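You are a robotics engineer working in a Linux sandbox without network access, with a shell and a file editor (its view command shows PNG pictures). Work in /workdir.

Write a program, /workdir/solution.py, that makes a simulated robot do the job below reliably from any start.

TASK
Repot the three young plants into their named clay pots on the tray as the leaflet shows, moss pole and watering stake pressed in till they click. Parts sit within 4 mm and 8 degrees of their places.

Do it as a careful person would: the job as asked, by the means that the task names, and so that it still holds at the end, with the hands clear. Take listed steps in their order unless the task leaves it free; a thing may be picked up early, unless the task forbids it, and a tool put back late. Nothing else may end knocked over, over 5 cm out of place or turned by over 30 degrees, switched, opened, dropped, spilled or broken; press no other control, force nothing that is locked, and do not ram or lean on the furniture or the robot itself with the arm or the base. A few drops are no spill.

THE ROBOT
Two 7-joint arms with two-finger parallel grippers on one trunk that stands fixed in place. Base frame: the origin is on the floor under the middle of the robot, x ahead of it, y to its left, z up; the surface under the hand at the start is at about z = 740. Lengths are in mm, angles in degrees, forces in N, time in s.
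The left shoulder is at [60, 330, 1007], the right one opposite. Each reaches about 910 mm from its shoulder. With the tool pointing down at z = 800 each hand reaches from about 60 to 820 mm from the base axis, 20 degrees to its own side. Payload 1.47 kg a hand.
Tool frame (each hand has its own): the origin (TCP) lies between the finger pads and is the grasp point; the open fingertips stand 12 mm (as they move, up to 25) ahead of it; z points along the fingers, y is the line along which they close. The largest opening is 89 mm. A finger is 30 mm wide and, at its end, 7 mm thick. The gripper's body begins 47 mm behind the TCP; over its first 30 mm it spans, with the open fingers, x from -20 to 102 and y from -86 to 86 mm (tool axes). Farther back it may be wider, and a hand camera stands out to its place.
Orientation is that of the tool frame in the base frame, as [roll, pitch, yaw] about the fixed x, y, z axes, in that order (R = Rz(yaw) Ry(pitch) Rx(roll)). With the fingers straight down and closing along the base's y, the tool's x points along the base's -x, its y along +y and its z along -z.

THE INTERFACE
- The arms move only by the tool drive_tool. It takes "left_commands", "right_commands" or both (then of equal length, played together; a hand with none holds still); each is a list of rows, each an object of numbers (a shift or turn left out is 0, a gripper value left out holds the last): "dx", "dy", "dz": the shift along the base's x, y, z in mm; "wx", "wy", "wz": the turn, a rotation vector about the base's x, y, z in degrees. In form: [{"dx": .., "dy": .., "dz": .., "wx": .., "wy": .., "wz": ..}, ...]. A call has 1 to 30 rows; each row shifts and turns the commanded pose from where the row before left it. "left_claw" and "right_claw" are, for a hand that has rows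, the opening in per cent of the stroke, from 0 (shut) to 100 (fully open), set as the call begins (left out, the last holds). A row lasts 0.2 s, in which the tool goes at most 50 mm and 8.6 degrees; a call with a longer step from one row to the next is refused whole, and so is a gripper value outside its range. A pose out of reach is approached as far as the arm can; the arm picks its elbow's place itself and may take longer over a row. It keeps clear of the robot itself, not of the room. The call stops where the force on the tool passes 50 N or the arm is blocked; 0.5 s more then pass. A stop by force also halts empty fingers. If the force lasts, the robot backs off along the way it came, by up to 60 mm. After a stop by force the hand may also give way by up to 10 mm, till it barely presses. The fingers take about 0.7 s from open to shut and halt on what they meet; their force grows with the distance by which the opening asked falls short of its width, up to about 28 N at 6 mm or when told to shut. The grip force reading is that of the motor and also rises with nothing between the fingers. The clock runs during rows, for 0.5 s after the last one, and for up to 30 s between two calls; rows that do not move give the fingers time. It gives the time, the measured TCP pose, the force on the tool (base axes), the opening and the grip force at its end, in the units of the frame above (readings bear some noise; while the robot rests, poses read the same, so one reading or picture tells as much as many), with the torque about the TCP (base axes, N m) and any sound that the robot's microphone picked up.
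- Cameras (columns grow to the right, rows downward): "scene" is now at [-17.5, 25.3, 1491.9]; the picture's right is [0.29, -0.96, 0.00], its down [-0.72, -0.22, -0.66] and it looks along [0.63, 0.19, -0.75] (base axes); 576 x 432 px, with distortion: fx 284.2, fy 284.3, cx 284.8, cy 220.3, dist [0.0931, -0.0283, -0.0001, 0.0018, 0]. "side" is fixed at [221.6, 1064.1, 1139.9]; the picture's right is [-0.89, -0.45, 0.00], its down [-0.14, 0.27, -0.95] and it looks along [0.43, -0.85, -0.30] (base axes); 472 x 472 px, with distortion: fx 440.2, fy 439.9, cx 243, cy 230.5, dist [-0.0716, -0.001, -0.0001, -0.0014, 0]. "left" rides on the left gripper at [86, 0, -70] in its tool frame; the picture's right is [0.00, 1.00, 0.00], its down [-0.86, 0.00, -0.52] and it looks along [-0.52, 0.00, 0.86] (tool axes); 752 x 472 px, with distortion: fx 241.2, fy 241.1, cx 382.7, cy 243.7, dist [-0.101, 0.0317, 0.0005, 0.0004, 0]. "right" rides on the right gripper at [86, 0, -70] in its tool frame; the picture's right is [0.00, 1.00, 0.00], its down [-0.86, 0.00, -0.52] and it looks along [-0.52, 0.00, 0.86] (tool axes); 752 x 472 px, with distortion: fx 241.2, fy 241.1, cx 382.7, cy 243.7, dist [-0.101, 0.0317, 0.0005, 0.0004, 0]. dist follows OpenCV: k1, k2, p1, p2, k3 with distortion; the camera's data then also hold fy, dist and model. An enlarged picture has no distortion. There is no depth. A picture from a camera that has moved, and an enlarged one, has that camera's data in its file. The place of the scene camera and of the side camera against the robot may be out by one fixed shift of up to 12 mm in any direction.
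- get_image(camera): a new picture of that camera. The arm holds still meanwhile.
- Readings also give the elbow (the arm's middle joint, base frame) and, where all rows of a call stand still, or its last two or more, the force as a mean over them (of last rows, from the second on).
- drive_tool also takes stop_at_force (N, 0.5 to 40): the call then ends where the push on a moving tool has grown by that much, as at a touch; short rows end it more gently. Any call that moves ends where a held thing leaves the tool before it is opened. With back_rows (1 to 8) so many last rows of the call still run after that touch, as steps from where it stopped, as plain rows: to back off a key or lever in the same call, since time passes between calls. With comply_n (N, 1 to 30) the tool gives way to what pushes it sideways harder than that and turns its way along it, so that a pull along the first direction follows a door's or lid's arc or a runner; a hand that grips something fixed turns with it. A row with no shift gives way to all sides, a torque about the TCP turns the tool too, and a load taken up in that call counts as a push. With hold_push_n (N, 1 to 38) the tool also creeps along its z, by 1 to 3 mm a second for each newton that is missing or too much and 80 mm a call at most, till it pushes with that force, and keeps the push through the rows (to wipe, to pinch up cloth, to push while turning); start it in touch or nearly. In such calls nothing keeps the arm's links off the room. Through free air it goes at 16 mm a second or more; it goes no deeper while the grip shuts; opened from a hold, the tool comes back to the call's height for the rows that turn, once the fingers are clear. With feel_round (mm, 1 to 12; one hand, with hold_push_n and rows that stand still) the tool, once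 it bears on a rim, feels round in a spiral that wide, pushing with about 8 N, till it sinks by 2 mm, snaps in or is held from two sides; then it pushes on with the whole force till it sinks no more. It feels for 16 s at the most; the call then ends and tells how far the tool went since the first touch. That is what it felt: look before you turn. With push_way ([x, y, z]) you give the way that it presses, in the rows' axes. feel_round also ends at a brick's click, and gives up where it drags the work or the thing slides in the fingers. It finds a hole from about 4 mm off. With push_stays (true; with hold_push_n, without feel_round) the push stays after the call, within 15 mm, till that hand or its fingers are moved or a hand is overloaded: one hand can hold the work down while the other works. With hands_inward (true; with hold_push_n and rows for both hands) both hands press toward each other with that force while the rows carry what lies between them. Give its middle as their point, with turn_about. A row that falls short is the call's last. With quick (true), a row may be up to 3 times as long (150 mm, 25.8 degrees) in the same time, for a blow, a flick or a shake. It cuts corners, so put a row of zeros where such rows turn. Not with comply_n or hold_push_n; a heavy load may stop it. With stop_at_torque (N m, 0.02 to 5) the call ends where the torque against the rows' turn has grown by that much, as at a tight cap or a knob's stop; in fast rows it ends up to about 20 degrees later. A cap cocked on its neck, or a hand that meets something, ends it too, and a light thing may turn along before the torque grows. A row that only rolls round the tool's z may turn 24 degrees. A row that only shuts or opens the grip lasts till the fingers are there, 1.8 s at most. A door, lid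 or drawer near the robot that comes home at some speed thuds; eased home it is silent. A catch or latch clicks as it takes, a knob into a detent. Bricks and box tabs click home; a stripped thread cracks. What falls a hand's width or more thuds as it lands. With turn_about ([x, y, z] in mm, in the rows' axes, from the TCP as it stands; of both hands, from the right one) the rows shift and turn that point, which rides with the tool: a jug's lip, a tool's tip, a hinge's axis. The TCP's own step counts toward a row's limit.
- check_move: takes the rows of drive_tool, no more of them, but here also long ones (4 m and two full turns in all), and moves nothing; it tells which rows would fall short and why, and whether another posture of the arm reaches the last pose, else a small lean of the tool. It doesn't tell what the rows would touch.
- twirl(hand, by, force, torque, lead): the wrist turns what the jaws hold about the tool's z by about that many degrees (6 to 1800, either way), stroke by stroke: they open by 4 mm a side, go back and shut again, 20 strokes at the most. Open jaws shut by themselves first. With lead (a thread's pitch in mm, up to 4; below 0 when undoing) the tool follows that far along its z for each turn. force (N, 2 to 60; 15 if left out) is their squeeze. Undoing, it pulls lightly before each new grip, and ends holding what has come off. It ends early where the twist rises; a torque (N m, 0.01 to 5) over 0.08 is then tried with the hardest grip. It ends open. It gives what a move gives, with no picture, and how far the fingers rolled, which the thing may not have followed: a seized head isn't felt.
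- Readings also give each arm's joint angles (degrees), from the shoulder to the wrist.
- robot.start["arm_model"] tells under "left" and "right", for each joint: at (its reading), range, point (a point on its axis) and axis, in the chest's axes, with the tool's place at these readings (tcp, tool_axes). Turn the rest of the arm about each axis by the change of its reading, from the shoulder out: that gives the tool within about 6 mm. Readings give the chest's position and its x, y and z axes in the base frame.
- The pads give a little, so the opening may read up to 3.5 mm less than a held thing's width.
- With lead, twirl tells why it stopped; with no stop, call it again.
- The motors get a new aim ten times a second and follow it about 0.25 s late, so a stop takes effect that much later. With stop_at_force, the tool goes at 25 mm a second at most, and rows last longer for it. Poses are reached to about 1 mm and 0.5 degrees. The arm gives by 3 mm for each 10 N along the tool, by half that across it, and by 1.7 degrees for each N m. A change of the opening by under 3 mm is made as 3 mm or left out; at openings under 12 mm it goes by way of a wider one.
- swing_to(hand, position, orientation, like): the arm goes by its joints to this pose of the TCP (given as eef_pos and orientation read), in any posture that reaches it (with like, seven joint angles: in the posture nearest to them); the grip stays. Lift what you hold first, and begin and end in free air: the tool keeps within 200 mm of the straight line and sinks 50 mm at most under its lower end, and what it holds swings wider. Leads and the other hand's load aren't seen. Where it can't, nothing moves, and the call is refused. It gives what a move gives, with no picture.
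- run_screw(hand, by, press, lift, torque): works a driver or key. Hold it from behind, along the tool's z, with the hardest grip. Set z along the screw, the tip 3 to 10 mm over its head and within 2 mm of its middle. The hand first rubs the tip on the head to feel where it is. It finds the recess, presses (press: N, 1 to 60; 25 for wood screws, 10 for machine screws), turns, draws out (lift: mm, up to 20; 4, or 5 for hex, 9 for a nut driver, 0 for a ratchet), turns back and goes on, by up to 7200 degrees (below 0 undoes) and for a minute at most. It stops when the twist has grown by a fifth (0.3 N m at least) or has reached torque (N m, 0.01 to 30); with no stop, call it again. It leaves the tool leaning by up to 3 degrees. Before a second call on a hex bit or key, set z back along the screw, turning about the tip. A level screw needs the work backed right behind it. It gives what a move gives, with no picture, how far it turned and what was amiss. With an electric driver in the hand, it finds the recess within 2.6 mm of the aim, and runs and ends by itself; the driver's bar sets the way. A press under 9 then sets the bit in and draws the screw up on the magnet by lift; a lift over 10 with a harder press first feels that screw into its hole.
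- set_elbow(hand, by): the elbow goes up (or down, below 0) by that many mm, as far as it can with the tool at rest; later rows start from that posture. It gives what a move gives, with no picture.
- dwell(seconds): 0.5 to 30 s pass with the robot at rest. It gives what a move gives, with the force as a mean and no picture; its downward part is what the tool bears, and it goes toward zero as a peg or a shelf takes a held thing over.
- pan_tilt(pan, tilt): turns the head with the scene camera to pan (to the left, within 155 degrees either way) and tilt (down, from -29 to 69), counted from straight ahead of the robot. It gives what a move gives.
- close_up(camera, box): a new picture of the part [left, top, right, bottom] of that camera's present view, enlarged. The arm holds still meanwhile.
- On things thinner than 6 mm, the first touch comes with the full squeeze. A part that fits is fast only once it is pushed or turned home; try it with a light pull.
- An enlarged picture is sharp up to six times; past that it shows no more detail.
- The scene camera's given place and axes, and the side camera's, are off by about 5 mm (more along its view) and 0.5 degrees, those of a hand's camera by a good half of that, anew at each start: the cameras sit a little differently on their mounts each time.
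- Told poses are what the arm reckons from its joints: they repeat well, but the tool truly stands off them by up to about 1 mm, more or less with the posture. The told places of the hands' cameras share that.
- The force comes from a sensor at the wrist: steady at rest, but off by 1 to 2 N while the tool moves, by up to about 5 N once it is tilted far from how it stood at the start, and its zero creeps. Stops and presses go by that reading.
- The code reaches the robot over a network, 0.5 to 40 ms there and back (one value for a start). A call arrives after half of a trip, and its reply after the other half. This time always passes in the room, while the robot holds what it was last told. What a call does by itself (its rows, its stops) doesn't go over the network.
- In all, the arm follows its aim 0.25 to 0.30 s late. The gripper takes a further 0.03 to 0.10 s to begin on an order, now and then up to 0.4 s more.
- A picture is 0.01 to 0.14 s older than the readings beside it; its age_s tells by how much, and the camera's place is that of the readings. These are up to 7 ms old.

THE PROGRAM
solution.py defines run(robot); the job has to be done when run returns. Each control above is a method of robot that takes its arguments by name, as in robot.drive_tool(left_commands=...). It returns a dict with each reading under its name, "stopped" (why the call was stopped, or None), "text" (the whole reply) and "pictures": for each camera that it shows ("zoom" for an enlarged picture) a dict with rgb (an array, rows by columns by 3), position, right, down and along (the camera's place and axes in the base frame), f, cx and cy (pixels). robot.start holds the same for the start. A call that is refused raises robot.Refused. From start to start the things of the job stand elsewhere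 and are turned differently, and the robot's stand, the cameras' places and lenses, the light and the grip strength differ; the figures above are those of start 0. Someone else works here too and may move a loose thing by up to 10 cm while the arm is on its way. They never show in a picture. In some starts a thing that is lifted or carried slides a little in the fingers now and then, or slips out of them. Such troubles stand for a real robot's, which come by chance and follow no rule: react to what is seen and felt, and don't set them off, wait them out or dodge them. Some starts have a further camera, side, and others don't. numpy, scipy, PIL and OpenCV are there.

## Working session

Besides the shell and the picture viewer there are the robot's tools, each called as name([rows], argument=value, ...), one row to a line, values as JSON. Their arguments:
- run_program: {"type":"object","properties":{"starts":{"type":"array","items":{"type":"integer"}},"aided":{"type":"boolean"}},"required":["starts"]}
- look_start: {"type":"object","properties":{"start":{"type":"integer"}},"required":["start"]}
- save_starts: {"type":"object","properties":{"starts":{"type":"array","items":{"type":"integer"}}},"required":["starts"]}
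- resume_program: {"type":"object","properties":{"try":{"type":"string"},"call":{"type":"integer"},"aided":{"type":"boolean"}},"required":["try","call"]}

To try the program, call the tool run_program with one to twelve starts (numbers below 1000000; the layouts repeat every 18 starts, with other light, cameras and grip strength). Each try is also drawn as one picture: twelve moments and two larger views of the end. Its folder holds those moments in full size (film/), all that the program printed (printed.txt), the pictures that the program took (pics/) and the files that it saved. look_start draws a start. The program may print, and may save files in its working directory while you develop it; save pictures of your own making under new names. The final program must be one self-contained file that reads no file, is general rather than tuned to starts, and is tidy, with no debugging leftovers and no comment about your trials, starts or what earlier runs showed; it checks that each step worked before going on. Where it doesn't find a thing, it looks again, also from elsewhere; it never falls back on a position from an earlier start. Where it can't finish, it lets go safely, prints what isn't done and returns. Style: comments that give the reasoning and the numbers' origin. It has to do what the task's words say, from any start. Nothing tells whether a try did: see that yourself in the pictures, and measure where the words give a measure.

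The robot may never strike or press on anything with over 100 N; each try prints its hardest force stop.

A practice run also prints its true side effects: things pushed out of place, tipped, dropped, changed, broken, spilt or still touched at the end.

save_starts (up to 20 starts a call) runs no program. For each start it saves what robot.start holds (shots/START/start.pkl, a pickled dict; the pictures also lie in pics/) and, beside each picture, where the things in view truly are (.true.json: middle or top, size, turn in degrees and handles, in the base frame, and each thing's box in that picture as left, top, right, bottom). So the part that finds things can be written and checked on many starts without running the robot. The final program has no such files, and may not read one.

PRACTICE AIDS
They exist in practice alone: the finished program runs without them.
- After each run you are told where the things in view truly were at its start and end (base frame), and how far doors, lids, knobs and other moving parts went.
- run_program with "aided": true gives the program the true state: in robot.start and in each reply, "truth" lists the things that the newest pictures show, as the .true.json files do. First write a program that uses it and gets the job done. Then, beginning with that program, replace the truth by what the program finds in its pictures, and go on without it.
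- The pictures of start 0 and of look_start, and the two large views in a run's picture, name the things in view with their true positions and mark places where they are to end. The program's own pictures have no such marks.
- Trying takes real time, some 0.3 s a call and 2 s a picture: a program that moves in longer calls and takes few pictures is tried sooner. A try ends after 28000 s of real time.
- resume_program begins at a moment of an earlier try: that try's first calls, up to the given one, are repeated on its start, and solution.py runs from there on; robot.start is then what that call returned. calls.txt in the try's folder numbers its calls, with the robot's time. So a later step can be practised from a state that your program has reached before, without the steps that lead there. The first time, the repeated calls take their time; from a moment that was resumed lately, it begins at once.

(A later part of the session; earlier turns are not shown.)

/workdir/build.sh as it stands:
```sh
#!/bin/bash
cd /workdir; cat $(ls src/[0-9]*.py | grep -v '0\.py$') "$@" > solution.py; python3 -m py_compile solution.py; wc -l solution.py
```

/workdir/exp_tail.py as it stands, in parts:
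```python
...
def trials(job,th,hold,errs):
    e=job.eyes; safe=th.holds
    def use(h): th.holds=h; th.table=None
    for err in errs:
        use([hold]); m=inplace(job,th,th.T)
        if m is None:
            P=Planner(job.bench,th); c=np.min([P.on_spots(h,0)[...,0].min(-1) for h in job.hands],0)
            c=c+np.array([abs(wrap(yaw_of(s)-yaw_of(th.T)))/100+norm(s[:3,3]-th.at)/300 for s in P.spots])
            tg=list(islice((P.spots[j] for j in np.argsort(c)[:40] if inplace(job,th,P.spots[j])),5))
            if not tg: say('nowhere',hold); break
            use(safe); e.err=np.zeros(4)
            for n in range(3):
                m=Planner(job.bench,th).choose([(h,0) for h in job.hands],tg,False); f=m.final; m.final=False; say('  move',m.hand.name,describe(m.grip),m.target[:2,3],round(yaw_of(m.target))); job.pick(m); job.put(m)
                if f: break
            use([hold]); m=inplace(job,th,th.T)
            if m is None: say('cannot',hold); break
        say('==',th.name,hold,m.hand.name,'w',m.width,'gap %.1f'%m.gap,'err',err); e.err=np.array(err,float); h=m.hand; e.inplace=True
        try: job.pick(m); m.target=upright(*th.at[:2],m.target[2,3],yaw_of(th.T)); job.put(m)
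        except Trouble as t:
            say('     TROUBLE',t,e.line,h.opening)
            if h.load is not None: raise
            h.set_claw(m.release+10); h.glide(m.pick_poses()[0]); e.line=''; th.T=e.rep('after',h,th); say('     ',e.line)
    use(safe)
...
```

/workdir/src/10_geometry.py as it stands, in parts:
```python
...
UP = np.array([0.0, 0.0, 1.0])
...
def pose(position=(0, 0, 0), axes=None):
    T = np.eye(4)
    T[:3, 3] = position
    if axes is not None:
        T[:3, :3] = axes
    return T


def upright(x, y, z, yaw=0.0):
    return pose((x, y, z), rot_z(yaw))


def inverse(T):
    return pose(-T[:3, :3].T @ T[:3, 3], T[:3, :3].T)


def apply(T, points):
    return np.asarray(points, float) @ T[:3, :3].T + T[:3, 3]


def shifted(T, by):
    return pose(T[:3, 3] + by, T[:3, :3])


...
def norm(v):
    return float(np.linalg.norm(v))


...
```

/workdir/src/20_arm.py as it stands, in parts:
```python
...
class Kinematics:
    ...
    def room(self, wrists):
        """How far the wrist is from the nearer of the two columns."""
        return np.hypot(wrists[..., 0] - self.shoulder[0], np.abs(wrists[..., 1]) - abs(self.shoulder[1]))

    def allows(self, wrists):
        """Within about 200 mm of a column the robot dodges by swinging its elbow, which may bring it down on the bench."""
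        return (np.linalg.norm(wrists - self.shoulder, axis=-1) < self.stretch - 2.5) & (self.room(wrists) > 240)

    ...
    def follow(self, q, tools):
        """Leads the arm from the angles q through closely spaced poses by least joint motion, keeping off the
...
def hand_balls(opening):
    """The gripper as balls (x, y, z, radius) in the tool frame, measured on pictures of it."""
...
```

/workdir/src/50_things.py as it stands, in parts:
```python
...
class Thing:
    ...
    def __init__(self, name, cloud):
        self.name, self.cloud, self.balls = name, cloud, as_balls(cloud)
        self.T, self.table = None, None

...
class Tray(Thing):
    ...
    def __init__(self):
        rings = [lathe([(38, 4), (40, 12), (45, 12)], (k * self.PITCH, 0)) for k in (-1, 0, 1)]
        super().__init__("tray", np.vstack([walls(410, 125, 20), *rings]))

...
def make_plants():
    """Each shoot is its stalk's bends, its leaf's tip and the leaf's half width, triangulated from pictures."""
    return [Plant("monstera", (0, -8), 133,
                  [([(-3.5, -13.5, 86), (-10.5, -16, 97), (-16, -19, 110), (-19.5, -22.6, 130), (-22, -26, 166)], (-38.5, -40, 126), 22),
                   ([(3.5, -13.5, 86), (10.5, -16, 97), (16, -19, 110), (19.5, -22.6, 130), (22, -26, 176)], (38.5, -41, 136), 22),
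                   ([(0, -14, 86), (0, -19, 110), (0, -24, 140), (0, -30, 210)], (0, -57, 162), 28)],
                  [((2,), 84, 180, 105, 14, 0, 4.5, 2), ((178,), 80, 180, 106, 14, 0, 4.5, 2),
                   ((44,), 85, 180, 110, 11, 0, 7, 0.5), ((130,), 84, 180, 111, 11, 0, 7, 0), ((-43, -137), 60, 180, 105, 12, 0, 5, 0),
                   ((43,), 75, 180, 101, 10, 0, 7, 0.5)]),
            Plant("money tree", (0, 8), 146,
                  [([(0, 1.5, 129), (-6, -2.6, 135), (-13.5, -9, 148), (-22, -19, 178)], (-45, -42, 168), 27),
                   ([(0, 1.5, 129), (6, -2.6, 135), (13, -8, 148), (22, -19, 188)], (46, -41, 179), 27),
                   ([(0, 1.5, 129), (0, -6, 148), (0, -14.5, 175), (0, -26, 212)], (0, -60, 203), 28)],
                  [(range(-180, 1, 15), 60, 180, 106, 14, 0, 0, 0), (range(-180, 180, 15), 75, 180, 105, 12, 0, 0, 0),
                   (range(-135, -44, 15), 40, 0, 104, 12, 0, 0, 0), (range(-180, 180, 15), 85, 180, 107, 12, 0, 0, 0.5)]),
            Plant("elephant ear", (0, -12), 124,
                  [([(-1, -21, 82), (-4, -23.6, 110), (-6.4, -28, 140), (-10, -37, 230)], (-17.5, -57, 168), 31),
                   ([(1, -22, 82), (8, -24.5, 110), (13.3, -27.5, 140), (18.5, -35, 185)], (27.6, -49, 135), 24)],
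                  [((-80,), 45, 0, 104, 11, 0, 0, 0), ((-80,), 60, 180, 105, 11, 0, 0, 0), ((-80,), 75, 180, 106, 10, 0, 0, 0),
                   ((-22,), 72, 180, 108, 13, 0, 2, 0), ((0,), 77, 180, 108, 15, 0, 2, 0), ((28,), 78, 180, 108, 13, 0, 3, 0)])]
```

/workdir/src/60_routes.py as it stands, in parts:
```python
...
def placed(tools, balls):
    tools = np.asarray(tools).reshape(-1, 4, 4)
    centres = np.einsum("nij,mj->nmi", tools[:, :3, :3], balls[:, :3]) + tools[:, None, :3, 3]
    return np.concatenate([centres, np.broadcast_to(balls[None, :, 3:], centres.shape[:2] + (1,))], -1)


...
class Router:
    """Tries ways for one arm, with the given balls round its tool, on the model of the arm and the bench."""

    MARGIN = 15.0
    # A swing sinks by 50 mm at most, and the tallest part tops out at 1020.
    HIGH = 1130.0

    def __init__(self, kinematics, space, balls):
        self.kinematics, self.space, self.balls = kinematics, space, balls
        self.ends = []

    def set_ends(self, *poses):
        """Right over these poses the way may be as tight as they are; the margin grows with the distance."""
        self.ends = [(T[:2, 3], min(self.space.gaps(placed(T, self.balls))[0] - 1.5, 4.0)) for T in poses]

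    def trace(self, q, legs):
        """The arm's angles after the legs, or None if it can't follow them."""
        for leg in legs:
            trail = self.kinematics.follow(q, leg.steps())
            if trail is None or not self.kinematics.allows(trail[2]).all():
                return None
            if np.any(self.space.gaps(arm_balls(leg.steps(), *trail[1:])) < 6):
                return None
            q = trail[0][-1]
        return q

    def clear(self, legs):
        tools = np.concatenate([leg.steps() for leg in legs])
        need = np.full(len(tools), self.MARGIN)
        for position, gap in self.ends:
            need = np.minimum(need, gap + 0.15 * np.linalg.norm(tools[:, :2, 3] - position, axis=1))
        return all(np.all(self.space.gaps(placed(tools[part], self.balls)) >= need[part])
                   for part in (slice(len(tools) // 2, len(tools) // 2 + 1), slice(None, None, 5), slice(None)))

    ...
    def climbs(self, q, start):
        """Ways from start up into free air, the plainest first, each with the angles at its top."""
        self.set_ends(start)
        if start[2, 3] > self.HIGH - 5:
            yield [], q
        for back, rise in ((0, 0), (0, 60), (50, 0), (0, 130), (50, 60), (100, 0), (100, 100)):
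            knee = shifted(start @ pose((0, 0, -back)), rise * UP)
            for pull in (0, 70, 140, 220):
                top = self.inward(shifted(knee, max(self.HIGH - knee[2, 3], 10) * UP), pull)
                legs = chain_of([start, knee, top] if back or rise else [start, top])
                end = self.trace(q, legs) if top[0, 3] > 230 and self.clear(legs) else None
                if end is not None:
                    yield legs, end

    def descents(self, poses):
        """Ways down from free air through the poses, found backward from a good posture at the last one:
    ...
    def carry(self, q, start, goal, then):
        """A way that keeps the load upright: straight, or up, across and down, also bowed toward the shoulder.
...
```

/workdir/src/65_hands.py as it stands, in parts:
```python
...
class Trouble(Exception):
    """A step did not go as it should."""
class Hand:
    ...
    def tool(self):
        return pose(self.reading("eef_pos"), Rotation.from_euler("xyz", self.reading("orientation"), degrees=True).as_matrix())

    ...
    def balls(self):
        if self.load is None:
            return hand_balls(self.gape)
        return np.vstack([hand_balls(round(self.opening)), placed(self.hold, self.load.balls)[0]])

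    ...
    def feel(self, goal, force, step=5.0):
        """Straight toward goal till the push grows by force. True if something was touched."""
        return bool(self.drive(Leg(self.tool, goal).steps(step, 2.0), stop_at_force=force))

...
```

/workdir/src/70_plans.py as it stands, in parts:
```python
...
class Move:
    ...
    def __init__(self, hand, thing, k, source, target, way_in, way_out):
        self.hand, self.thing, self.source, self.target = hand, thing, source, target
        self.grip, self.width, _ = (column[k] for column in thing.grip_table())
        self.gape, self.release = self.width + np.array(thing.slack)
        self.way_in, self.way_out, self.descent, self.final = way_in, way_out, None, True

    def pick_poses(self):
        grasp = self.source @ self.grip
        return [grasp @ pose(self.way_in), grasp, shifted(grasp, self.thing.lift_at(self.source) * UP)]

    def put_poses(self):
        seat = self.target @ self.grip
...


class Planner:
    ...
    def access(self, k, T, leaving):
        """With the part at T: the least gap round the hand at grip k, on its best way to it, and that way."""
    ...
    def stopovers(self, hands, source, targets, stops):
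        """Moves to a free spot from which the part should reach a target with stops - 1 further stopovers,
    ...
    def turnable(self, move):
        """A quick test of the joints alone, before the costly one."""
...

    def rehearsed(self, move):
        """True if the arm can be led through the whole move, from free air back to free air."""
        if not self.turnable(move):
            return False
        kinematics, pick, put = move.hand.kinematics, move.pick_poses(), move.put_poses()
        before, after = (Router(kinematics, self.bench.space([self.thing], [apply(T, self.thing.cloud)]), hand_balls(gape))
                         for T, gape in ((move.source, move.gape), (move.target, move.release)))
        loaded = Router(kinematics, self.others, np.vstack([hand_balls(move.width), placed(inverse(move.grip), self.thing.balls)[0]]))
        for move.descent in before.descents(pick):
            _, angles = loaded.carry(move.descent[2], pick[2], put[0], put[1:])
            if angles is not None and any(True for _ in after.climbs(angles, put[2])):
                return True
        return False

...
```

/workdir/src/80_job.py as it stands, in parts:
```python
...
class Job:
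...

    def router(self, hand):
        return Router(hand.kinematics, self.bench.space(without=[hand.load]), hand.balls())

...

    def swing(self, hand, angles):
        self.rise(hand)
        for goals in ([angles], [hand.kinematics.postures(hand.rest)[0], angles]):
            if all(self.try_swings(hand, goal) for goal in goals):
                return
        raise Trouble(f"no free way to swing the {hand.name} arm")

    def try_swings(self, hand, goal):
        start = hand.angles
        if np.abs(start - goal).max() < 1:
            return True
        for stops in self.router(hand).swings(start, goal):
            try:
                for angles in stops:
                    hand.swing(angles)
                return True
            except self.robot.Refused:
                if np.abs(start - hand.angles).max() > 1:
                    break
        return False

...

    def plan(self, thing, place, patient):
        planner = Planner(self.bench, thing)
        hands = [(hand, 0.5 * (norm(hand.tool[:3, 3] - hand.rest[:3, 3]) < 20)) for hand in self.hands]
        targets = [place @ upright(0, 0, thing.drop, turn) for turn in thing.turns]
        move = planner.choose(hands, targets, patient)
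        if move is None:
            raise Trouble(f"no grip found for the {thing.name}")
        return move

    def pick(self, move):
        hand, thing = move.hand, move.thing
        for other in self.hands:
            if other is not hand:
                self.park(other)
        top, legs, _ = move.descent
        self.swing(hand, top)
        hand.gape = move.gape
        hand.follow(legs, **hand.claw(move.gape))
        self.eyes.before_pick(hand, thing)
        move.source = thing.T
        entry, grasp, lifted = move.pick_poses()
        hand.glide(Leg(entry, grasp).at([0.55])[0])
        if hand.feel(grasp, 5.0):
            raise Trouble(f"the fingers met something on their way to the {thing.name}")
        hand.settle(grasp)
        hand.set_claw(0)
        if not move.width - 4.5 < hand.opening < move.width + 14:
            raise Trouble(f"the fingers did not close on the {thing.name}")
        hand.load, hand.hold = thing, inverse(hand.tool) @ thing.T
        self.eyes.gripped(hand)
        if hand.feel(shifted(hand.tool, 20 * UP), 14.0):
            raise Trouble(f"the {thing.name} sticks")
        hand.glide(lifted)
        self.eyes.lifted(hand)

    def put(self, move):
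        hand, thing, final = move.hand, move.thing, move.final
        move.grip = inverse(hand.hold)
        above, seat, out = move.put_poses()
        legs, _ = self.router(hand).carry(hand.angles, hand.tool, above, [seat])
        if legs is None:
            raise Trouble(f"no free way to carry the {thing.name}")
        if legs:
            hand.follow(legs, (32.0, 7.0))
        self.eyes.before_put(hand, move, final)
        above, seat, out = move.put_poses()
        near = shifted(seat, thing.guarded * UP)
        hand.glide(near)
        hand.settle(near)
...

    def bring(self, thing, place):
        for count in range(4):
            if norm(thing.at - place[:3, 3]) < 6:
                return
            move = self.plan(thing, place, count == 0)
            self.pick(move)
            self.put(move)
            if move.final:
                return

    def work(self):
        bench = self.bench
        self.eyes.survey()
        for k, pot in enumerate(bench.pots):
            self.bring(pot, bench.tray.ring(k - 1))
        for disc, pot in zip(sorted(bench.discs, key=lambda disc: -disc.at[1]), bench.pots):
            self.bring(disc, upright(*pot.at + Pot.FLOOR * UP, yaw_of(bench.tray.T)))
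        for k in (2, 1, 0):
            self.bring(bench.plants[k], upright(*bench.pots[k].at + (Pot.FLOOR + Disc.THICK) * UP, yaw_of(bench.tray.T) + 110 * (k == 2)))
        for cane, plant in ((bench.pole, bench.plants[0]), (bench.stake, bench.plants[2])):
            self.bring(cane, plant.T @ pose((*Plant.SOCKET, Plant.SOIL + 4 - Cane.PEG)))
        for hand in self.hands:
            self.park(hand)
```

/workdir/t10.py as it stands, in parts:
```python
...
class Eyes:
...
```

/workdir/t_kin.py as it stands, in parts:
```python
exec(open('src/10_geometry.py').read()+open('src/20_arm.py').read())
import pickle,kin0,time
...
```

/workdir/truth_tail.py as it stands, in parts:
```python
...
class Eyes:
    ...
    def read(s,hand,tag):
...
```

```bash
cd /workdir && python3 - <<'E'
p='src/50_things.py'; s=open(p).read()
s=s.replace("""((-22,), 72, 180, 108, 13, 0, 2, 0), ((0,), 77, 180, 108, 15, 0, 2, 0), ((28,), 78, 180, 108, 13, 0, 3, 0)]""","""((-22,), 72, 180, 108, 13, 0, 4.5, 0.5), ((-3,), 77, 180, 108, 15, 0, 4.5, 0.5)]""")
s=s.replace("((-80,), 45, 0, 104, 11, 0, 0, 0)","((-81,), 30, 0, 102, 13, 0, 0, 0.5), ((-81,), 45, 0, 104, 11, 0, 0, 0)").replace("(-80,)","(-81,)")
open(p,'w').write(s)
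p='src/20_arm.py'; s=open(p).read()
s=s.replace("def allows(self, wrists):","def allows(self, wrists, room=240.0):").replace("(self.room(wrists) > 240)","(self.room(wrists) > room)")
open(p,'w').write(s)
p='src/60_routes.py'; s=open(p).read()
s=s.replace('''    """Tries ways for one arm, with the given balls round its tool, on the model of the arm and the bench."""

    MARGIN = 15.0
''','''    """Tries ways for one arm, with the given balls round its tool, on the model of the arm and the bench.
    Plans are made with full margins; ease (0 to 1) gives them up where things turned out otherwise."""

''')
s=s.replace("""    def __init__(self, kinematics, space, balls):
        self.kinematics, self.space, self.balls = kinematics, space, balls
""","""    def __init__(self, kinematics, space, balls, ease=0.0):
        self.kinematics, self.space, self.balls, self.ease = kinematics, space, balls, ease
""")
s=s.replace("[0] - 1.5, 4.0)) for T in poses]","[0] - 1.5, 4.0) - 4 * self.ease) for T in poses]")
s=s.replace("self.kinematics.allows(trail[2]).all()","self.kinematics.allows(trail[2], 240 - 60 * self.ease).all()").replace("*trail[1:])) < 6):","*trail[1:])) < 6 - 10 * self.ease):")
s=s.replace("need = np.full(len(tools), self.MARGIN)","need = np.full(len(tools), 15 - 9 * self.ease)")
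s=s.replace("for pull in (0, 70, 140, 220):","for pull in (0, 70, 140, 220, -70):")
open(p,'w').write(s)
p='src/80_job.py'; s=open(p).read()
old=s[s.index("    def router(self, hand):"):s.index("    def swing(self, hand, angles):")]
new='''    def routers(self, hand):
        space = self.bench.space(without=[hand.load])
        return [Router(hand.kinematics, space, hand.balls(), ease) for ease in (0.0, 0.4, 1.0)]

    def rise(self, hand):
        legs = next((legs for router in self.routers(hand) for legs, _ in router.climbs(hand.angles, hand.tool)), None)
        if legs is None:
            # Even the slimmest margins leave no way, so it is felt for: back along the fingers, then up.
            hand.feel(hand.tool @ pose((0, 0, -30)), 8.0)
            if hand.feel(shifted(hand.tool, (Router.HIGH - hand.tool[2, 3]) * UP), 8.0) or hand.tool[2, 3] < Router.HIGH - 60:
                raise Trouble(f"no free way up for the {hand.name} hand")
        elif legs:
            hand.follow(legs)

'''
s=s.replace(old,new).replace("self.router(hand).swings","self.routers(hand)[0].swings")
s=s.replace("""        legs, _ = self.router(hand).carry(hand.angles, hand.tool, above, [seat])
""","""        ways = (router.carry(hand.angles, hand.tool, above, [seat])[0] for router in self.routers(hand))
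        legs = next((legs for legs in ways if legs is not None), None)
""")
open(p,'w').write(s)
E
(OMP_NUM_THREADS=1 timeout 570 python3 -u t10.py 0 1 2 3 4 5 6 7 8 > o1 2>&1 & OMP_NUM_THREADS=1 timeout 570 python3 -u t10.py 9 10 11 12 13 14 15 16 17 > o2 2>&1; wait); cat o1 o2 | sed 's/terraco.*slate p/../; s/drain d/d/g; s/  cpu / c/g; s/   / /g'| grep .
```

```text
start 0 .. L135/10 c7; d L-90/0 c9; d L30/8 c12; d L0/8 c15; elephan L-81/30 c16; money t L0/75 STOP [ 490. -180.] -59 cpu 20; money t L0/60 c21; monster R45/85 STOP [ 420. -110.] 100 cpu 39; monster R-140/60 STOP [420. 240.] 180 cpu 42; monster L45/85 c43; moss po L120/45 c44; waterin L105/15 c45;
start 1 .. R165/10 c8; d L0/8 c11; d L0/16 c14; d R180/16 c16; elephan L-81/60 c17; money t R-90/40 STOP [ 420. -180.] -80 cpu 21; money t L0/75 c22; monster R-40/60 STOP [ 420. -250.] -80 cpu 26; monster L2/84 c27; moss po L45/45 c28; waterin L75/30 c29;
start 2 .. L123/18 c6; d L120/0 c9; d L0/8 c11; d L180/8 c14; elephan L-81/30 c15; money t L-15/75 STOP [560. 170.] -40 cpu 21; money t L0/60 c23; monster R45/85 STOP [ 420. -110.] 80 cpu 45; monster R-140/60 STOP [420. 170.] 180 cpu 48; monster L45/85 c49; moss po L75/30 c49; waterin L60/15 c51;
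start 3 .. R165/10 c8; d L0/8 c11; d L90/16 c14; d R120/16 c16; elephan L-21/72 STOP [560.  30.] 20 cpu 18; elephan L-81/30 c19; money t R0/75 STOP [560.  30.] -40 cpu 27; money t L0/60 c29; monster R45/85 STOP [560. 380.] 20 cpu 35; monster L45/85 c37; moss po L75/45 c37; waterin L75/30 c39;
start 4 .. R135/10 c8; d L0/8 c11; d L-120/8 c14; d L0/16 c16; elephan L-81/60 c17; money t L-90/40 STOP [560. 100.] -40 cpu 21; money t L0/60 c23; monster R45/85 STOP [490. 380.] 40 cpu 52; monster L45/85 STOP [630. 590.] 0 cpu 55; monster L2/84 c56; moss po L30/45 c57; waterin L45/15 c58;
start 5 .. L-45/10 c8; d L90/0 c11; d L-150/16 c13; d L0/8 c17; elephan L-81/30 c17; money t L-15/60 STOP [ 490. -180.] -59 cpu 21; money t L0/60 c22; monster R45/85 STOP [ 490. -180.] 80 cpu 44; monster R-140/60 STOP [490. 380.] -160 cpu 49; monster L45/85 c49; moss po L105/30 c50; waterin L45/15 c52;
start 6 .. L-150/10 c7; d L120/0 c10; d L30/8 c13; TROUBLE no grip found for the disc
start 7 .. R-30/10 c8; d L180/8 c11; d L-30/8 c13; d R150/16 c16; elephan L-81/30 c17; money t R-60/40 STOP [ 490. -180.] -120 cpu 22; money t L105/85 c24; monster R45/75 STOP [ 420. -180.] 100 cpu 56; monster R-140/60 STOP [490. 100.] 180 cpu 57; monster L45/85 c58; moss po L30/45 c59; waterin L60/30 c60;
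start 8 .. L30/10 c8; d L0/8 c11; d L-150/8 c13; d L60/16 c15; elephan L-21/72 STOP [ 490. -180.] -19 cpu 17; elephan L-81/30 c18; money t L0/60 c20; monster R45/75 STOP [560. 100.] -40 cpu 27; monster L45/75 STOP [560. 100.] -100 cpu 33; monster L45/85 c34; moss po L30/45 c34; waterin L45/15 c36;
start 9 .. L-75/10 c8; d L180/8 c10; d L120/8 c12; d L-90/16 c15; elephan L-81/30 c16; money t L-30/60 STOP [490.  30.] -59 cpu 21; money t L0/60 c23; monster R45/75 STOP [560. 100.] -40 cpu 27; monster L45/75 STOP [560. 100.] -100 cpu 35; monster L45/85 c36; moss po L15/45 c36; waterin L30/15 c38;
start 10 .. L135/10 c7; d L90/0 c9; d L180/8 c11; d L0/16 c14; elephan L-21/72 STOP [ 560. -180.] -19 cpu 16; elephan L-81/30 c17; money t L0/75 STOP [ 560. -180.] -59 cpu 22; money t L0/60 c24; monster R45/85 STOP [ 420. -110.] 100 cpu 37; monster R-140/60 STOP [420. 170.] 180 cpu 39; monster L45/85 c40; moss po L75/45 c41; waterin L45/15 c43;
start 11 .. L-105/10 c8; d L180/8 c10; d L150/16 c13; d R0/16 c16; elephan L-21/72 STOP [560.  30.] 20 cpu 19; elephan L-81/60 c20; money t L0/60 c22; monster R45/75 STOP [560. 100.] -40 cpu 27; monster L-40/60 STOP [560. 100.] -40 cpu 30; monster L-40/60 STOP [560. 100.] -40 cpu 32; monster L-40/60 STOP [560. 100.] -40 cpu 35; moss po L45/15 c36; waterin L45/30 c38;
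start 12 .. L90/10 c8; d L90/0 c11; d L30/8 c13; d L-30/16 c16; elephan L-81/30 c17; money t L-15/60 STOP [560. 240.] -40 cpu 27; money t L0/60 c29; monster R45/75 STOP [490. 380.] 40 cpu 69; monster L45/75 STOP [630. 590.] 0 cpu 71; monster L2/84 c71; moss po L75/30 c72; waterin L75/15 c74;
start 13 .. L105/10 c7; d L180/8 c10; d L180/8 c12; d L90/16 c14; elephan L-21/72 STOP [ 420. -110.] 0 cpu 15; elephan L-81/30 c16; money t L0/60 c18; monster R45/75 STOP [560. 100.] -40 cpu 22; monster L45/75 STOP [560. 100.] -100 cpu 27; monster L45/85 c28; moss po L45/45 c29; waterin L60/15 c31;
start 14 .. L-150/10 c8; d L0/8 c11; d L0/8 c14; d L-30/16 c17; elephan L-81/60 c18; money t L-105/40 STOP [490. 170.] -59 cpu 43; money t L-105/40 STOP [560. 240.] -140 cpu 53; money t L60/85 c54; monster R45/85 STOP [ 420. -110.] 80 cpu 64; monster R-140/60 STOP [420. 170.] 180 cpu 66; monster L45/85 c67; moss po L45/45 c67; waterin L45/15 c69;
start 15 .. L-45/10 c8; d L0/8 c10; d L180/8 c12; d L150/8 c16; elephan L-2/77 STOP [ 560. -180.] -19 cpu 17; elephan L-81/30 c18; money t L0/75 STOP [ 560. -180.] -59 cpu 23; money t L0/60 c25; monster R45/75 STOP [490. 170.] 0 cpu 47; monster L45/85 c50; moss po L45/45 c50; waterin L75/15 c52;
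start 16 .. L-105/10 c7; d L-150/8 c10; d L150/8 c12; d R-120/16 c15; elephan L-81/30 c17; money t L0/60 c19; monster R45/75 STOP [ 420. -180.] 100 cpu 65; monster L-140/60 STOP [560. 100.] -160 cpu 69; monster L45/85 c70; moss po L45/45 c70; waterin L75/30 c72;
start 17 .. R108/18 c9; d L30/8 c11; d L-120/16 c13; d R0/16 c16; elephan L-81/30 c17; money t L-75/40 STOP [560. 170.] -40 cpu 21; money t L0/60 c22; monster R-40/60 STOP [560. 170.] 40 cpu 33; monster L-40/60 STOP [420. 310.] 180 cpu 39; monster L45/85 c39; moss po L45/45 c40; waterin L120/30 c42;
```

```bash
cd /workdir && python3 - <<'E'
p='src/70_plans.py'; s=open(p).read()
old=s[s.index("    def rehearsed(self, move):"):]
new='''    def rehearsed(self, move, ease=0.0):
        """True if the arm can be led through the whole move, from free air back to free air."""
        if not (ease or self.turnable(move)):
            return False
        kinematics, pick, put = move.hand.kinematics, move.pick_poses(), move.put_poses()
        before, after = (Router(kinematics, self.bench.space([self.thing], [apply(T, self.thing.cloud)]), hand_balls(gape), ease)
                         for T, gape in ((move.source, move.gape), (move.target, move.release)))
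        load = placed(inverse(move.grip), self.thing.balls)[0]
        loaded = Router(kinematics, self.others, np.vstack([hand_balls(move.width), load]), ease)
        for move.descent in before.descents(pick):
            _, angles = loaded.carry(move.descent[2], pick[2], put[0], put[1:])
            if angles is not None and any(True for _ in after.climbs(angles, put[2])):
                return True
        return False

    def renewed(self, move):
        """True if a move planned earlier still works, now that the part stands where it does."""
        move.source = self.thing.T
        gap, move.way_in = self.access(move.k, move.source, False)
        return gap >= self.LEAST_GAP and any(self.rehearsed(move, ease) for ease in (0.0, 0.5))

    def chain(self, hands, source, targets, stops, limit, tries):
        """A rehearsed list of moves with that many stopovers and a cost under limit, or an empty one."""
        moves = self.stopovers(hands, source, targets, stops) if stops else self.moves(hands, source, targets, tries)
        for cost, move in islice(moves, tries):
            if cost < limit and self.rehearsed(move):
                move.final = not stops
                rest = self.chain(hands, move.target, targets, stops - 1, limit, 4) if stops else []
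                if rest or not stops:
                    return [move] + rest
        return []

    def choose(self, hands, targets):
        """The moves that take the part to one of the targets. A stopover is better than a cramped grip."""
        for stops, limit in ((0, self.FAIR), (1, 2 * self.FAIR), (0, np.inf), (2, np.inf), (1, np.inf)):
            moves = self.chain(hands, self.thing.T, targets, stops, limit, 20)
            if moves:
                return moves
        return []
'''
s=s.replace(old,new)
s=s.replace("self.hand, self.thing, self.source, self.target = hand, thing, source, target","self.hand, self.thing, self.k, self.source, self.target = hand, thing, k, source, target")
open(p,'w').write(s)
p='src/80_job.py'; s=open(p).read()
old=s[s.index("    def plan(self"):s.index("    def pick(self")]
new='''    def plan(self, thing, place):
        hands = [(hand, 0.5 * (norm(hand.tool[:3, 3] - hand.rest[:3, 3]) < 20)) for hand in self.hands]
        moves = Planner(self.bench, thing).choose(hands, [place @ upright(0, 0, thing.drop, turn) for turn in thing.turns])
        if not moves:
            raise Trouble(f"no grip found for the {thing.name}")
        return moves

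'''
s=s.replace(old,new)
old=s[s.index("    def bring(self"):s.index("    def work(self")]
new='''    def bring(self, thing, place):
        if norm(thing.at - place[:3, 3]) < 6:
            return
        moves = self.plan(thing, place)
        while moves:
            move = moves.pop(0)
            self.pick(move)
            self.put(move)
            if moves and not Planner(self.bench, thing).renewed(moves[0]):
                moves = self.plan(thing, place)

'''
s=s.replace(old,new)
open(p,'w').write(s)
p='exp_tail.py'; s=open(p).read()
s=s.replace("tg,False); f=m.final","tg)[0]; f=m.final"); open(p,'w').write(s)
E
./build.sh truth_tail.py
```

```text
1399 solution.py
```

resume_program(try="010_start2", call=172, aided=true)

```text
start 2: the program ran to its end; ended at 477 s after 132 calls; force stops 0; side effects: none; picture: runs/021_start2/film.png
truly, at the start (base frame, mm): windowsill tray middle [707.0, 206.0, 750.0], turned -90.0 degrees; terracotta windowsill pot middle [707.0, 539.0, 790.0], turned 10.0 degrees; drain disc middle [494.0, 525.0, 755.0], turned 143.0 degrees; young monstera middle [812.0, -101.0, 861.0], turned 5.0 degrees; cream windowsill pot middle [495.0, 410.0, 790.0], turned -89.0 degrees; drain disc middle [567.0, 211.0, 755.0], turned 15.0 degrees; young money tree middle [698.0, -113.0, 856.0], turned 5.0 degrees; slate windowsill pot middle [416.0, 256.0, 790.0], turned -56.0 degrees; drain disc middle [453.0, 123.0, 755.0], turned 149.0 degrees; young elephant ear middle [583.0, -123.0, 872.0], turned 5.0 degrees; moss pole middle [594.0, 27.0, 857.0], turned -96.0 degrees; watering stake middle [534.0, 33.0, 808.0], turned -96.0 degrees; cane block middle [564.0, 30.0, 759.0], turned -96.0 degrees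; cedar slat middle [525.0, -415.0, 750.0], turned -88.0 degrees; nursery pack middle [697.0, -103.0, 777.0], turned -85.0 degrees; cedar slat middle [577.0, -419.0, 750.0], turned -91.0 degrees
truly, at the end (base frame, mm): windowsill tray middle [707.0, 206.0, 750.0], turned -90.0 degrees; terracotta windowsill pot middle [708.0, 340.0, 794.0], turned 91.0 degrees; young monstera middle [696.0, 340.0, 869.0], turned -93.0 degrees; cream windowsill pot middle [707.0, 205.0, 794.0], turned -90.0 degrees; young money tree middle [697.0, 206.0, 865.0], turned -88.0 degrees; slate windowsill pot middle [706.0, 72.0, 794.0], turned -90.0 degrees; young elephant ear middle [710.0, 61.0, 881.0], turned 24.0 degrees; moss pole middle [727.0, 338.0, 909.0], turned -75.0 degrees; watering stake middle [697.0, 89.0, 861.0], turned -81.0 degrees
```

```bash
cd /workdir && sed -E 's/\{"(left|right) joints allow[^}]*\}//; s/, "(left|right) joints allow[^}]*\}//' runs/021_start2/log.txt | cut -c1-330 | grep -v "^near\|^gripped"
```

```text
--- entry monstera right t 298.6 [ 764.2 -168.6  864.1] F [3.8 0.9 2.8] M [-0.31  0.31  0.34] op 54.7 0.1 [  -1.   46.    1.   96.  120.   63. -141.]   
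   truth monstera [812.0, -101.0, 861.0] [87.0, 100.0, 225.0] yaw 6.0 tilt 0 [748.0, 973.0] | belief [811.  -91.9 748. ] 6.0 diff [0. 0. 0.]
lifted right t 307.2 [ 808.4 -113.4  963.5] F [3.8 0.7 0.8] M [-0.34  0.31  0.35] op 31.9 27.2 [   7.   43.   -0.   84.  118.   52. -128.]   
   truth monstera [811.0, -100.0, 966.0] [87.0, 100.0, 225.0] yaw 6.0 tilt 1 [852.0, 1079.0] | belief [811.1 -91.5 853.3] 5.9 diff [-1.   0.6 -1.3]
above right t 311.8 [ 441.1 -119.3  890.3] F [ 4.8  2.  -2. ] M [-0.02  0.01  0.74] op 31.5 26.7 [  -0.   38.   -1.  106.   58.  106. -143.]   
   truth monstera [430.0, -112.0, 893.0] [87.0, 100.0, 225.0] yaw 80.0 tilt 3 [778.0, 1008.0] | belief [ 420.3 -110.9  780.1] 79.8 diff [ 0.7  0.5 -2.1]
seated [ 0.  -0.1  0.2] right t 318.2 [ 440.6 -118.7  850.4] F [ 4.9  2.2 -1.9] M [-0.04  0.01  0.77] op 31.5 25.9 [  -0.   43.   -0.  104.   57.  104. -146.] stopped in row 15 (right hand): the force on the tool changed by as much as was asked; the commanded pose now lies on the row's line, as far along as the tool got  
out right t 322.6 [ 480.2 -176.4  856.3] F [ 4.8  2.1 -0.3] M [0.02 0.07 0.74] op 62.7 0.1 [  -6.   48.   -1.   93.   53.  111. -143.]   
   truth monstera [434.0, -109.0, 853.0] [87.0, 100.0, 225.0] yaw 80.0 tilt 0 [740.0, 965.0] | belief [ 419.9 -110.4  740.2] 79.9 diff [ 5.   3.  -0.2]
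--- entry monstera right t 333.4 [402.2 -44.4 884.8] F [-0.6  0.6  2.3] M [0.21 0.11 0.03] op 54.7 0.1 [ 44.  28.  22. 108. -53.  96. 142.]   
   truth monstera [434.0, -109.0, 853.0] [87.0, 100.0, 225.0] yaw 80.0 tilt 0 [740.0, 965.0] | belief [ 424.9 -107.4  740. ] 80.0 diff [0. 0. 0.]
lifted right t 342.6 [432.9 -96.6 890.4] F [-0.5  0.7  0.6] M [0.22 0.13 0.02] op 30.0 27.9 [ 39.  22.  20. 116. -56.  90. 140.]   
   truth monstera [435.0, -109.0, 894.0] [87.0, 100.0, 225.0] yaw 78.0 tilt 7 [774.0, 1013.0] | belief [ 426.3 -107.6  779.7] 80.1 diff [-0.3  0.5 -5.7]
above right t 347.1 [408.8 175.6 890.8] F [1.6 0.2 0. ] M [-0.16  0.33  0.1 ] op 30.0 28.3 [  34.   19.   24.  121. -133.   27.  132.]   
   truth monstera [420.0, 181.0, 894.0] [87.0, 100.0, 225.0] yaw 177.0 tilt 6 [775.0, 1013.0] | belief [420.5 168.4 780.3] 179.7 diff [-1.   3.4 -5.3]
seated [1.2 0.7 1.2] right t 352.5 [409.5 176.8 851.8] F [1.9 0.2 0.2] M [-0.18  0.36  0.13] op 30.0 27.8 [  34.   25.   25.  121. -141.   32.  138.] stopped in row 15 (right hand): the force on the tool changed by as much as was asked; the commanded pose now lies on the row's line, as far along as the tool got  
out right t 356.9 [363.  137.5 886. ] F [1.9 0.2 1.9] M [-0.16  0.33  0.13] op 62.7 0.0 [  33.   11.   27.  133. -137.   30.  140.]   
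   truth monstera [412.0, 191.0, 853.0] [87.0, 100.0, 225.0] yaw 178.0 tilt 0 [740.0, 965.0] | belief [422.6 171.2 741.3] -179.8 diff [-10.9  10.6  -1.3]
--- entry monstera left t 370.1 [469.  249.7 855.2] F [1.  0.3 0.5] M [ 0.06 -0.03 -0.03] op 54.7 0.0 [ -33.   61.   32.   80.   23.  114. -145.]   
   truth monstera [412.0, 191.0, 853.0] [87.0, 100.0, 225.0] yaw 178.0 tilt 0 [740.0, 965.0] | belief [411.7 181.8 740. ] 178.0 diff [0. 0. 0.]
lifted left t 379.9 [417.8 203.5 890.8] F [ 0.9  0.3 -1.4] M [ 0.09 -0.05 -0.03] op 31.5 27.3 [ -35.   48.   35.  100.   28.  106. -148.]   
   truth monstera [413.0, 191.0, 894.0] [87.0, 100.0, 225.0] yaw 178.0 tilt 1 [780.0, 1007.0] | belief [413.3 182.2 780.9] 178.0 diff [-0.6 -0.4 -0.9]
above left t 384.1 [685.4 344.9 971.3] F [ 0.3  1.2 -2.6] M [-0.06 -0.04 -0.14] op 31.2 26.5 [ -48.   27.   32.  115.   98.   60. -149.]   
   truth monstera [698.0, 340.0, 975.0] [87.0, 100.0, 225.0] yaw -90.0 tilt 4 [858.0, 1091.0] | belief [707.4 339.7 861.6] -90.2 diff [-0.2  0.3 -3.6]
seated [ 0.9  0.1 23. ] left t 388.9 [687.  344.8 889.8] F [ 0.8  1.1 -1. ] M [-0.06 -0.12 -0.15] op 31.2 26.2 [ -45.   38.   29.  112.   99.   60. -159.] stopped in row 7 (left hand): the force on the tool changed by as much as was asked; the commanded pose now lies on the row's line, as far along as the tool got  
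out left t 393.3 [638.4 395.2 895.5] F [ 0.5  1.1 -0.8] M [-0.08 -0.09 -0.14] op 63.1 0.0 [ -52.   33.   26.  118.   94.   67. -158.]   
   truth monstera [693.0, 336.0, 892.0] [87.0, 100.0, 225.0] yaw -90.0 tilt 1 [779.0, 1006.0] | belief [709.7 339.8 780.2] -90.2 diff [-7.5 -3.8 -1.2]
--- entry moss pole left t 402.8 [ 541.    33.1 1006.9] F [ 0.   0.5 -0.8] M [-0.07 -0.08 -0.05] op 51.3 0.0 [ 12.  -3.  22. 128. -55.  22.  74.]   
   truth moss pole [594.0, 27.0, 857.0] [25.0, 25.0, 222.0] yaw -96.0 tilt 0 [746.0, 968.0] | belief [594.  27. 746.] -96.0 diff [0. 0. 0.]
lifted left t 412.2 [ 590.2   27.1 1008. ] F [ 0.1  0.5 -1.2] M [-0.06 -0.09 -0.05] op 24.7 27.9 [ 10.   6.  22. 119. -57.  24.  72.]   
   truth moss pole [593.0, 27.0, 908.0] [25.0, 25.0, 222.0] yaw -96.0 tilt 0 [797.0, 1019.0] | belief [593.3  26.5 796.9] -96.0 diff [-0.3  0.5  0.1]
above left t 416.6 [ 721.5  335.8 1234.7] F [ 0.   0.5 -1.5] M [-0.03 -0.11 -0.06] op 24.7 27.7 [ -4.   8.   8.  83. -19.  47.  26.]   
   truth moss pole [725.0, 336.0, 1135.0] [25.0, 25.0, 222.0] yaw -75.0 tilt 1 [1023.0, 1246.0] | belief [ 724.9  335.3 1023.6] -75.0 diff [ 0.1  0.7 -0.6]
seated [ 0.7 -0.4  2.3] left t 425.0 [ 721.8  335.  1032.4] F [0.  0.1 0.2] M [-0.06 -0.12 -0.03] op 24.7 27.9 [ -2.  12.   2. 110. -37.  18.  46.] stopped in row 17 (left hand): the force on the tool changed by as much as was asked; the commanded pose now lies on the row's line, as far along as the tool got  
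seated [ -0.1  -0.  -12.5] left t 427.4 [ 721.   335.4 1017.6] F [ 0.   0.5 -0.8] M [-0.02 -0.06 -0.05] op 24.7 27.8 [ -1.  13.   0. 111. -40.  16.  49.]   
seated [  0.   -0.  -12.4] left t 428.3 [ 721.1  335.4 1017.7] F [ 0.   0.4 -0.8] M [-0.04 -0.02 -0.03] op 24.7 27.8 [ -1.  13.   0. 111. -40.  16.  49.]   
seated [  0.   -0.  -11.5] left t 429.2 [ 721.1  335.4 1018.6] F [ 0.   0.4 -1. ] M [-0.02 -0.03 -0.03] op 24.7 28.0 [ -1.  13.   0. 111. -40.  16.  49.]   
seated [  0.   -0.  -11.6] left t 430.2 [ 721.1  335.4 1018.5] F [ 0.   0.4 -1. ] M [-0.02 -0.06 -0.04] op 24.7 27.4 [ -1.  13.   0. 111. -40.  16.  49.]   
out left t 434.4 [ 673.   321.9 1066.8] F [-0.1  0.5 -0.7] M [-0.05 -0.09 -0.05] op 39.1 0.1 [ -1.   1.   2. 118. -35.  21.  45.]   
   truth moss pole [727.0, 338.0, 909.0] [25.0, 25.0, 222.0] yaw -75.0 tilt 0 [798.0, 1021.0] | belief [723.9 335.9 807.4] -74.8 diff [ 3.1  2.1 -9.4]
--- entry watering stake left t 442.6 [517.6  43.  929.1] F [ 0.2  0.1 -0.5] M [-0.02  0.01  0.  ] op 54.3 0.1 [ 15.   6.  17. 121.  -1.  38.  -3.]   
   truth watering stake [534.0, 33.0, 808.0] [28.0, 28.0, 124.0] yaw -96.0 tilt 0 [746.0, 870.0] | belief [534.  33. 746.] -96.0 diff [0. 0. 0.]
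lifted left t 451.1 [533.2  34.  911.1] F [ 0.2  0.2 -0.9] M [-0.05  0.01 -0.02] op 27.7 27.8 [ 16.  11.  16. 118.  -4.  36.  -2.]   
   truth watering stake [535.0, 33.0, 858.0] [28.0, 28.0, 124.0] yaw -96.0 tilt 0 [796.0, 920.0] | belief [534.3  33.2 796. ] -95.5 diff [ 0.7 -0.2  0. ]
above left t 453.7 [694.9  90.4 982.9] F [ 0.1  0.1 -0.7] M [-0.02  0.    0.  ] op 27.7 28.2 [14. 30. 10. 78. -6. 57.  3.]   
   truth watering stake [697.0, 90.0, 930.0] [28.0, 28.0, 124.0] yaw -81.0 tilt 0 [868.0, 992.0] | belief [696.1  89.8 867.8] -80.5 diff [0.9 0.2 0.2]
seated [ 0.1 -0.1  1.8] left t 461.0 [694.9  89.9 913.9] F [0.2 0.1 0.1] M [-0.05 -0.03  0.  ] op 27.7 27.9 [14. 33.  9. 85. -7. 47.  3.] stopped in row 17 (left hand): the force on the tool changed by as much as was asked; the commanded pose now lies on the row's line, as far along as the tool got  
seated [ 0.2 -0.2  1.8] left t 462.5 [695.   89.8 913.9] F [0.  0.2 0.5] M [-0.02 -0.04  0.  ] op 27.7 28.1 [14. 33.  9. 85. -7. 47.  3.] stopped in row 5 (left hand): the force on the tool changed by as much as was asked; the commanded pose now lies on the row's line, as far along as the tool got  
seated [-0.1 -0.2  1.7] left t 464.1 [694.7  89.8 913.8] F [0.1 0.2 0.7] M [-0.04  0.   -0.01] op 27.7 27.8 [14. 33.  9. 86. -7. 47.  3.] stopped in row 5 (left hand): the force on the tool changed by as much as was asked; the commanded pose now lies on the row's line, as far along as the tool got  
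seated [ 0.3 -0.3  1.7] left t 465.8 [695.1  89.7 913.8] F [0.4 0.  0.7] M [-0.06  0.   -0.01] op 27.7 28.2 [14. 33.  9. 85. -7. 47.  3.] stopped in row 6 (left hand): the force on the tool changed by as much as was asked; the commanded pose now lies on the row's line, as far along as the tool got  
seated [ 0.1 -0.1  1.7] left t 467.7 [694.9  89.9 913.8] F [0.  0.1 1.2] M [-0.05  0.   -0.01] op 27.7 28.3 [14. 33.  9. 86. -7. 47.  3.] stopped in row 7 (left hand): the force on the tool changed by as much as was asked; the commanded pose now lies on the row's line, as far along as the tool got  
out left t 471.9 [678.   96.7 980.3] F [ 0.1  0.1 -0.4] M [-0.04 -0.01  0.  ] op 42.6 0.2 [13. 26. 10. 84. -5. 55.  2.]   
   truth watering stake [697.0, 89.0, 861.0] [28.0, 28.0, 124.0] yaw -81.0 tilt 0 [799.0, 923.0] | belief [696.8  89.4 798.7] -80.8 diff [ 0.2 -0.4  0.3]
```

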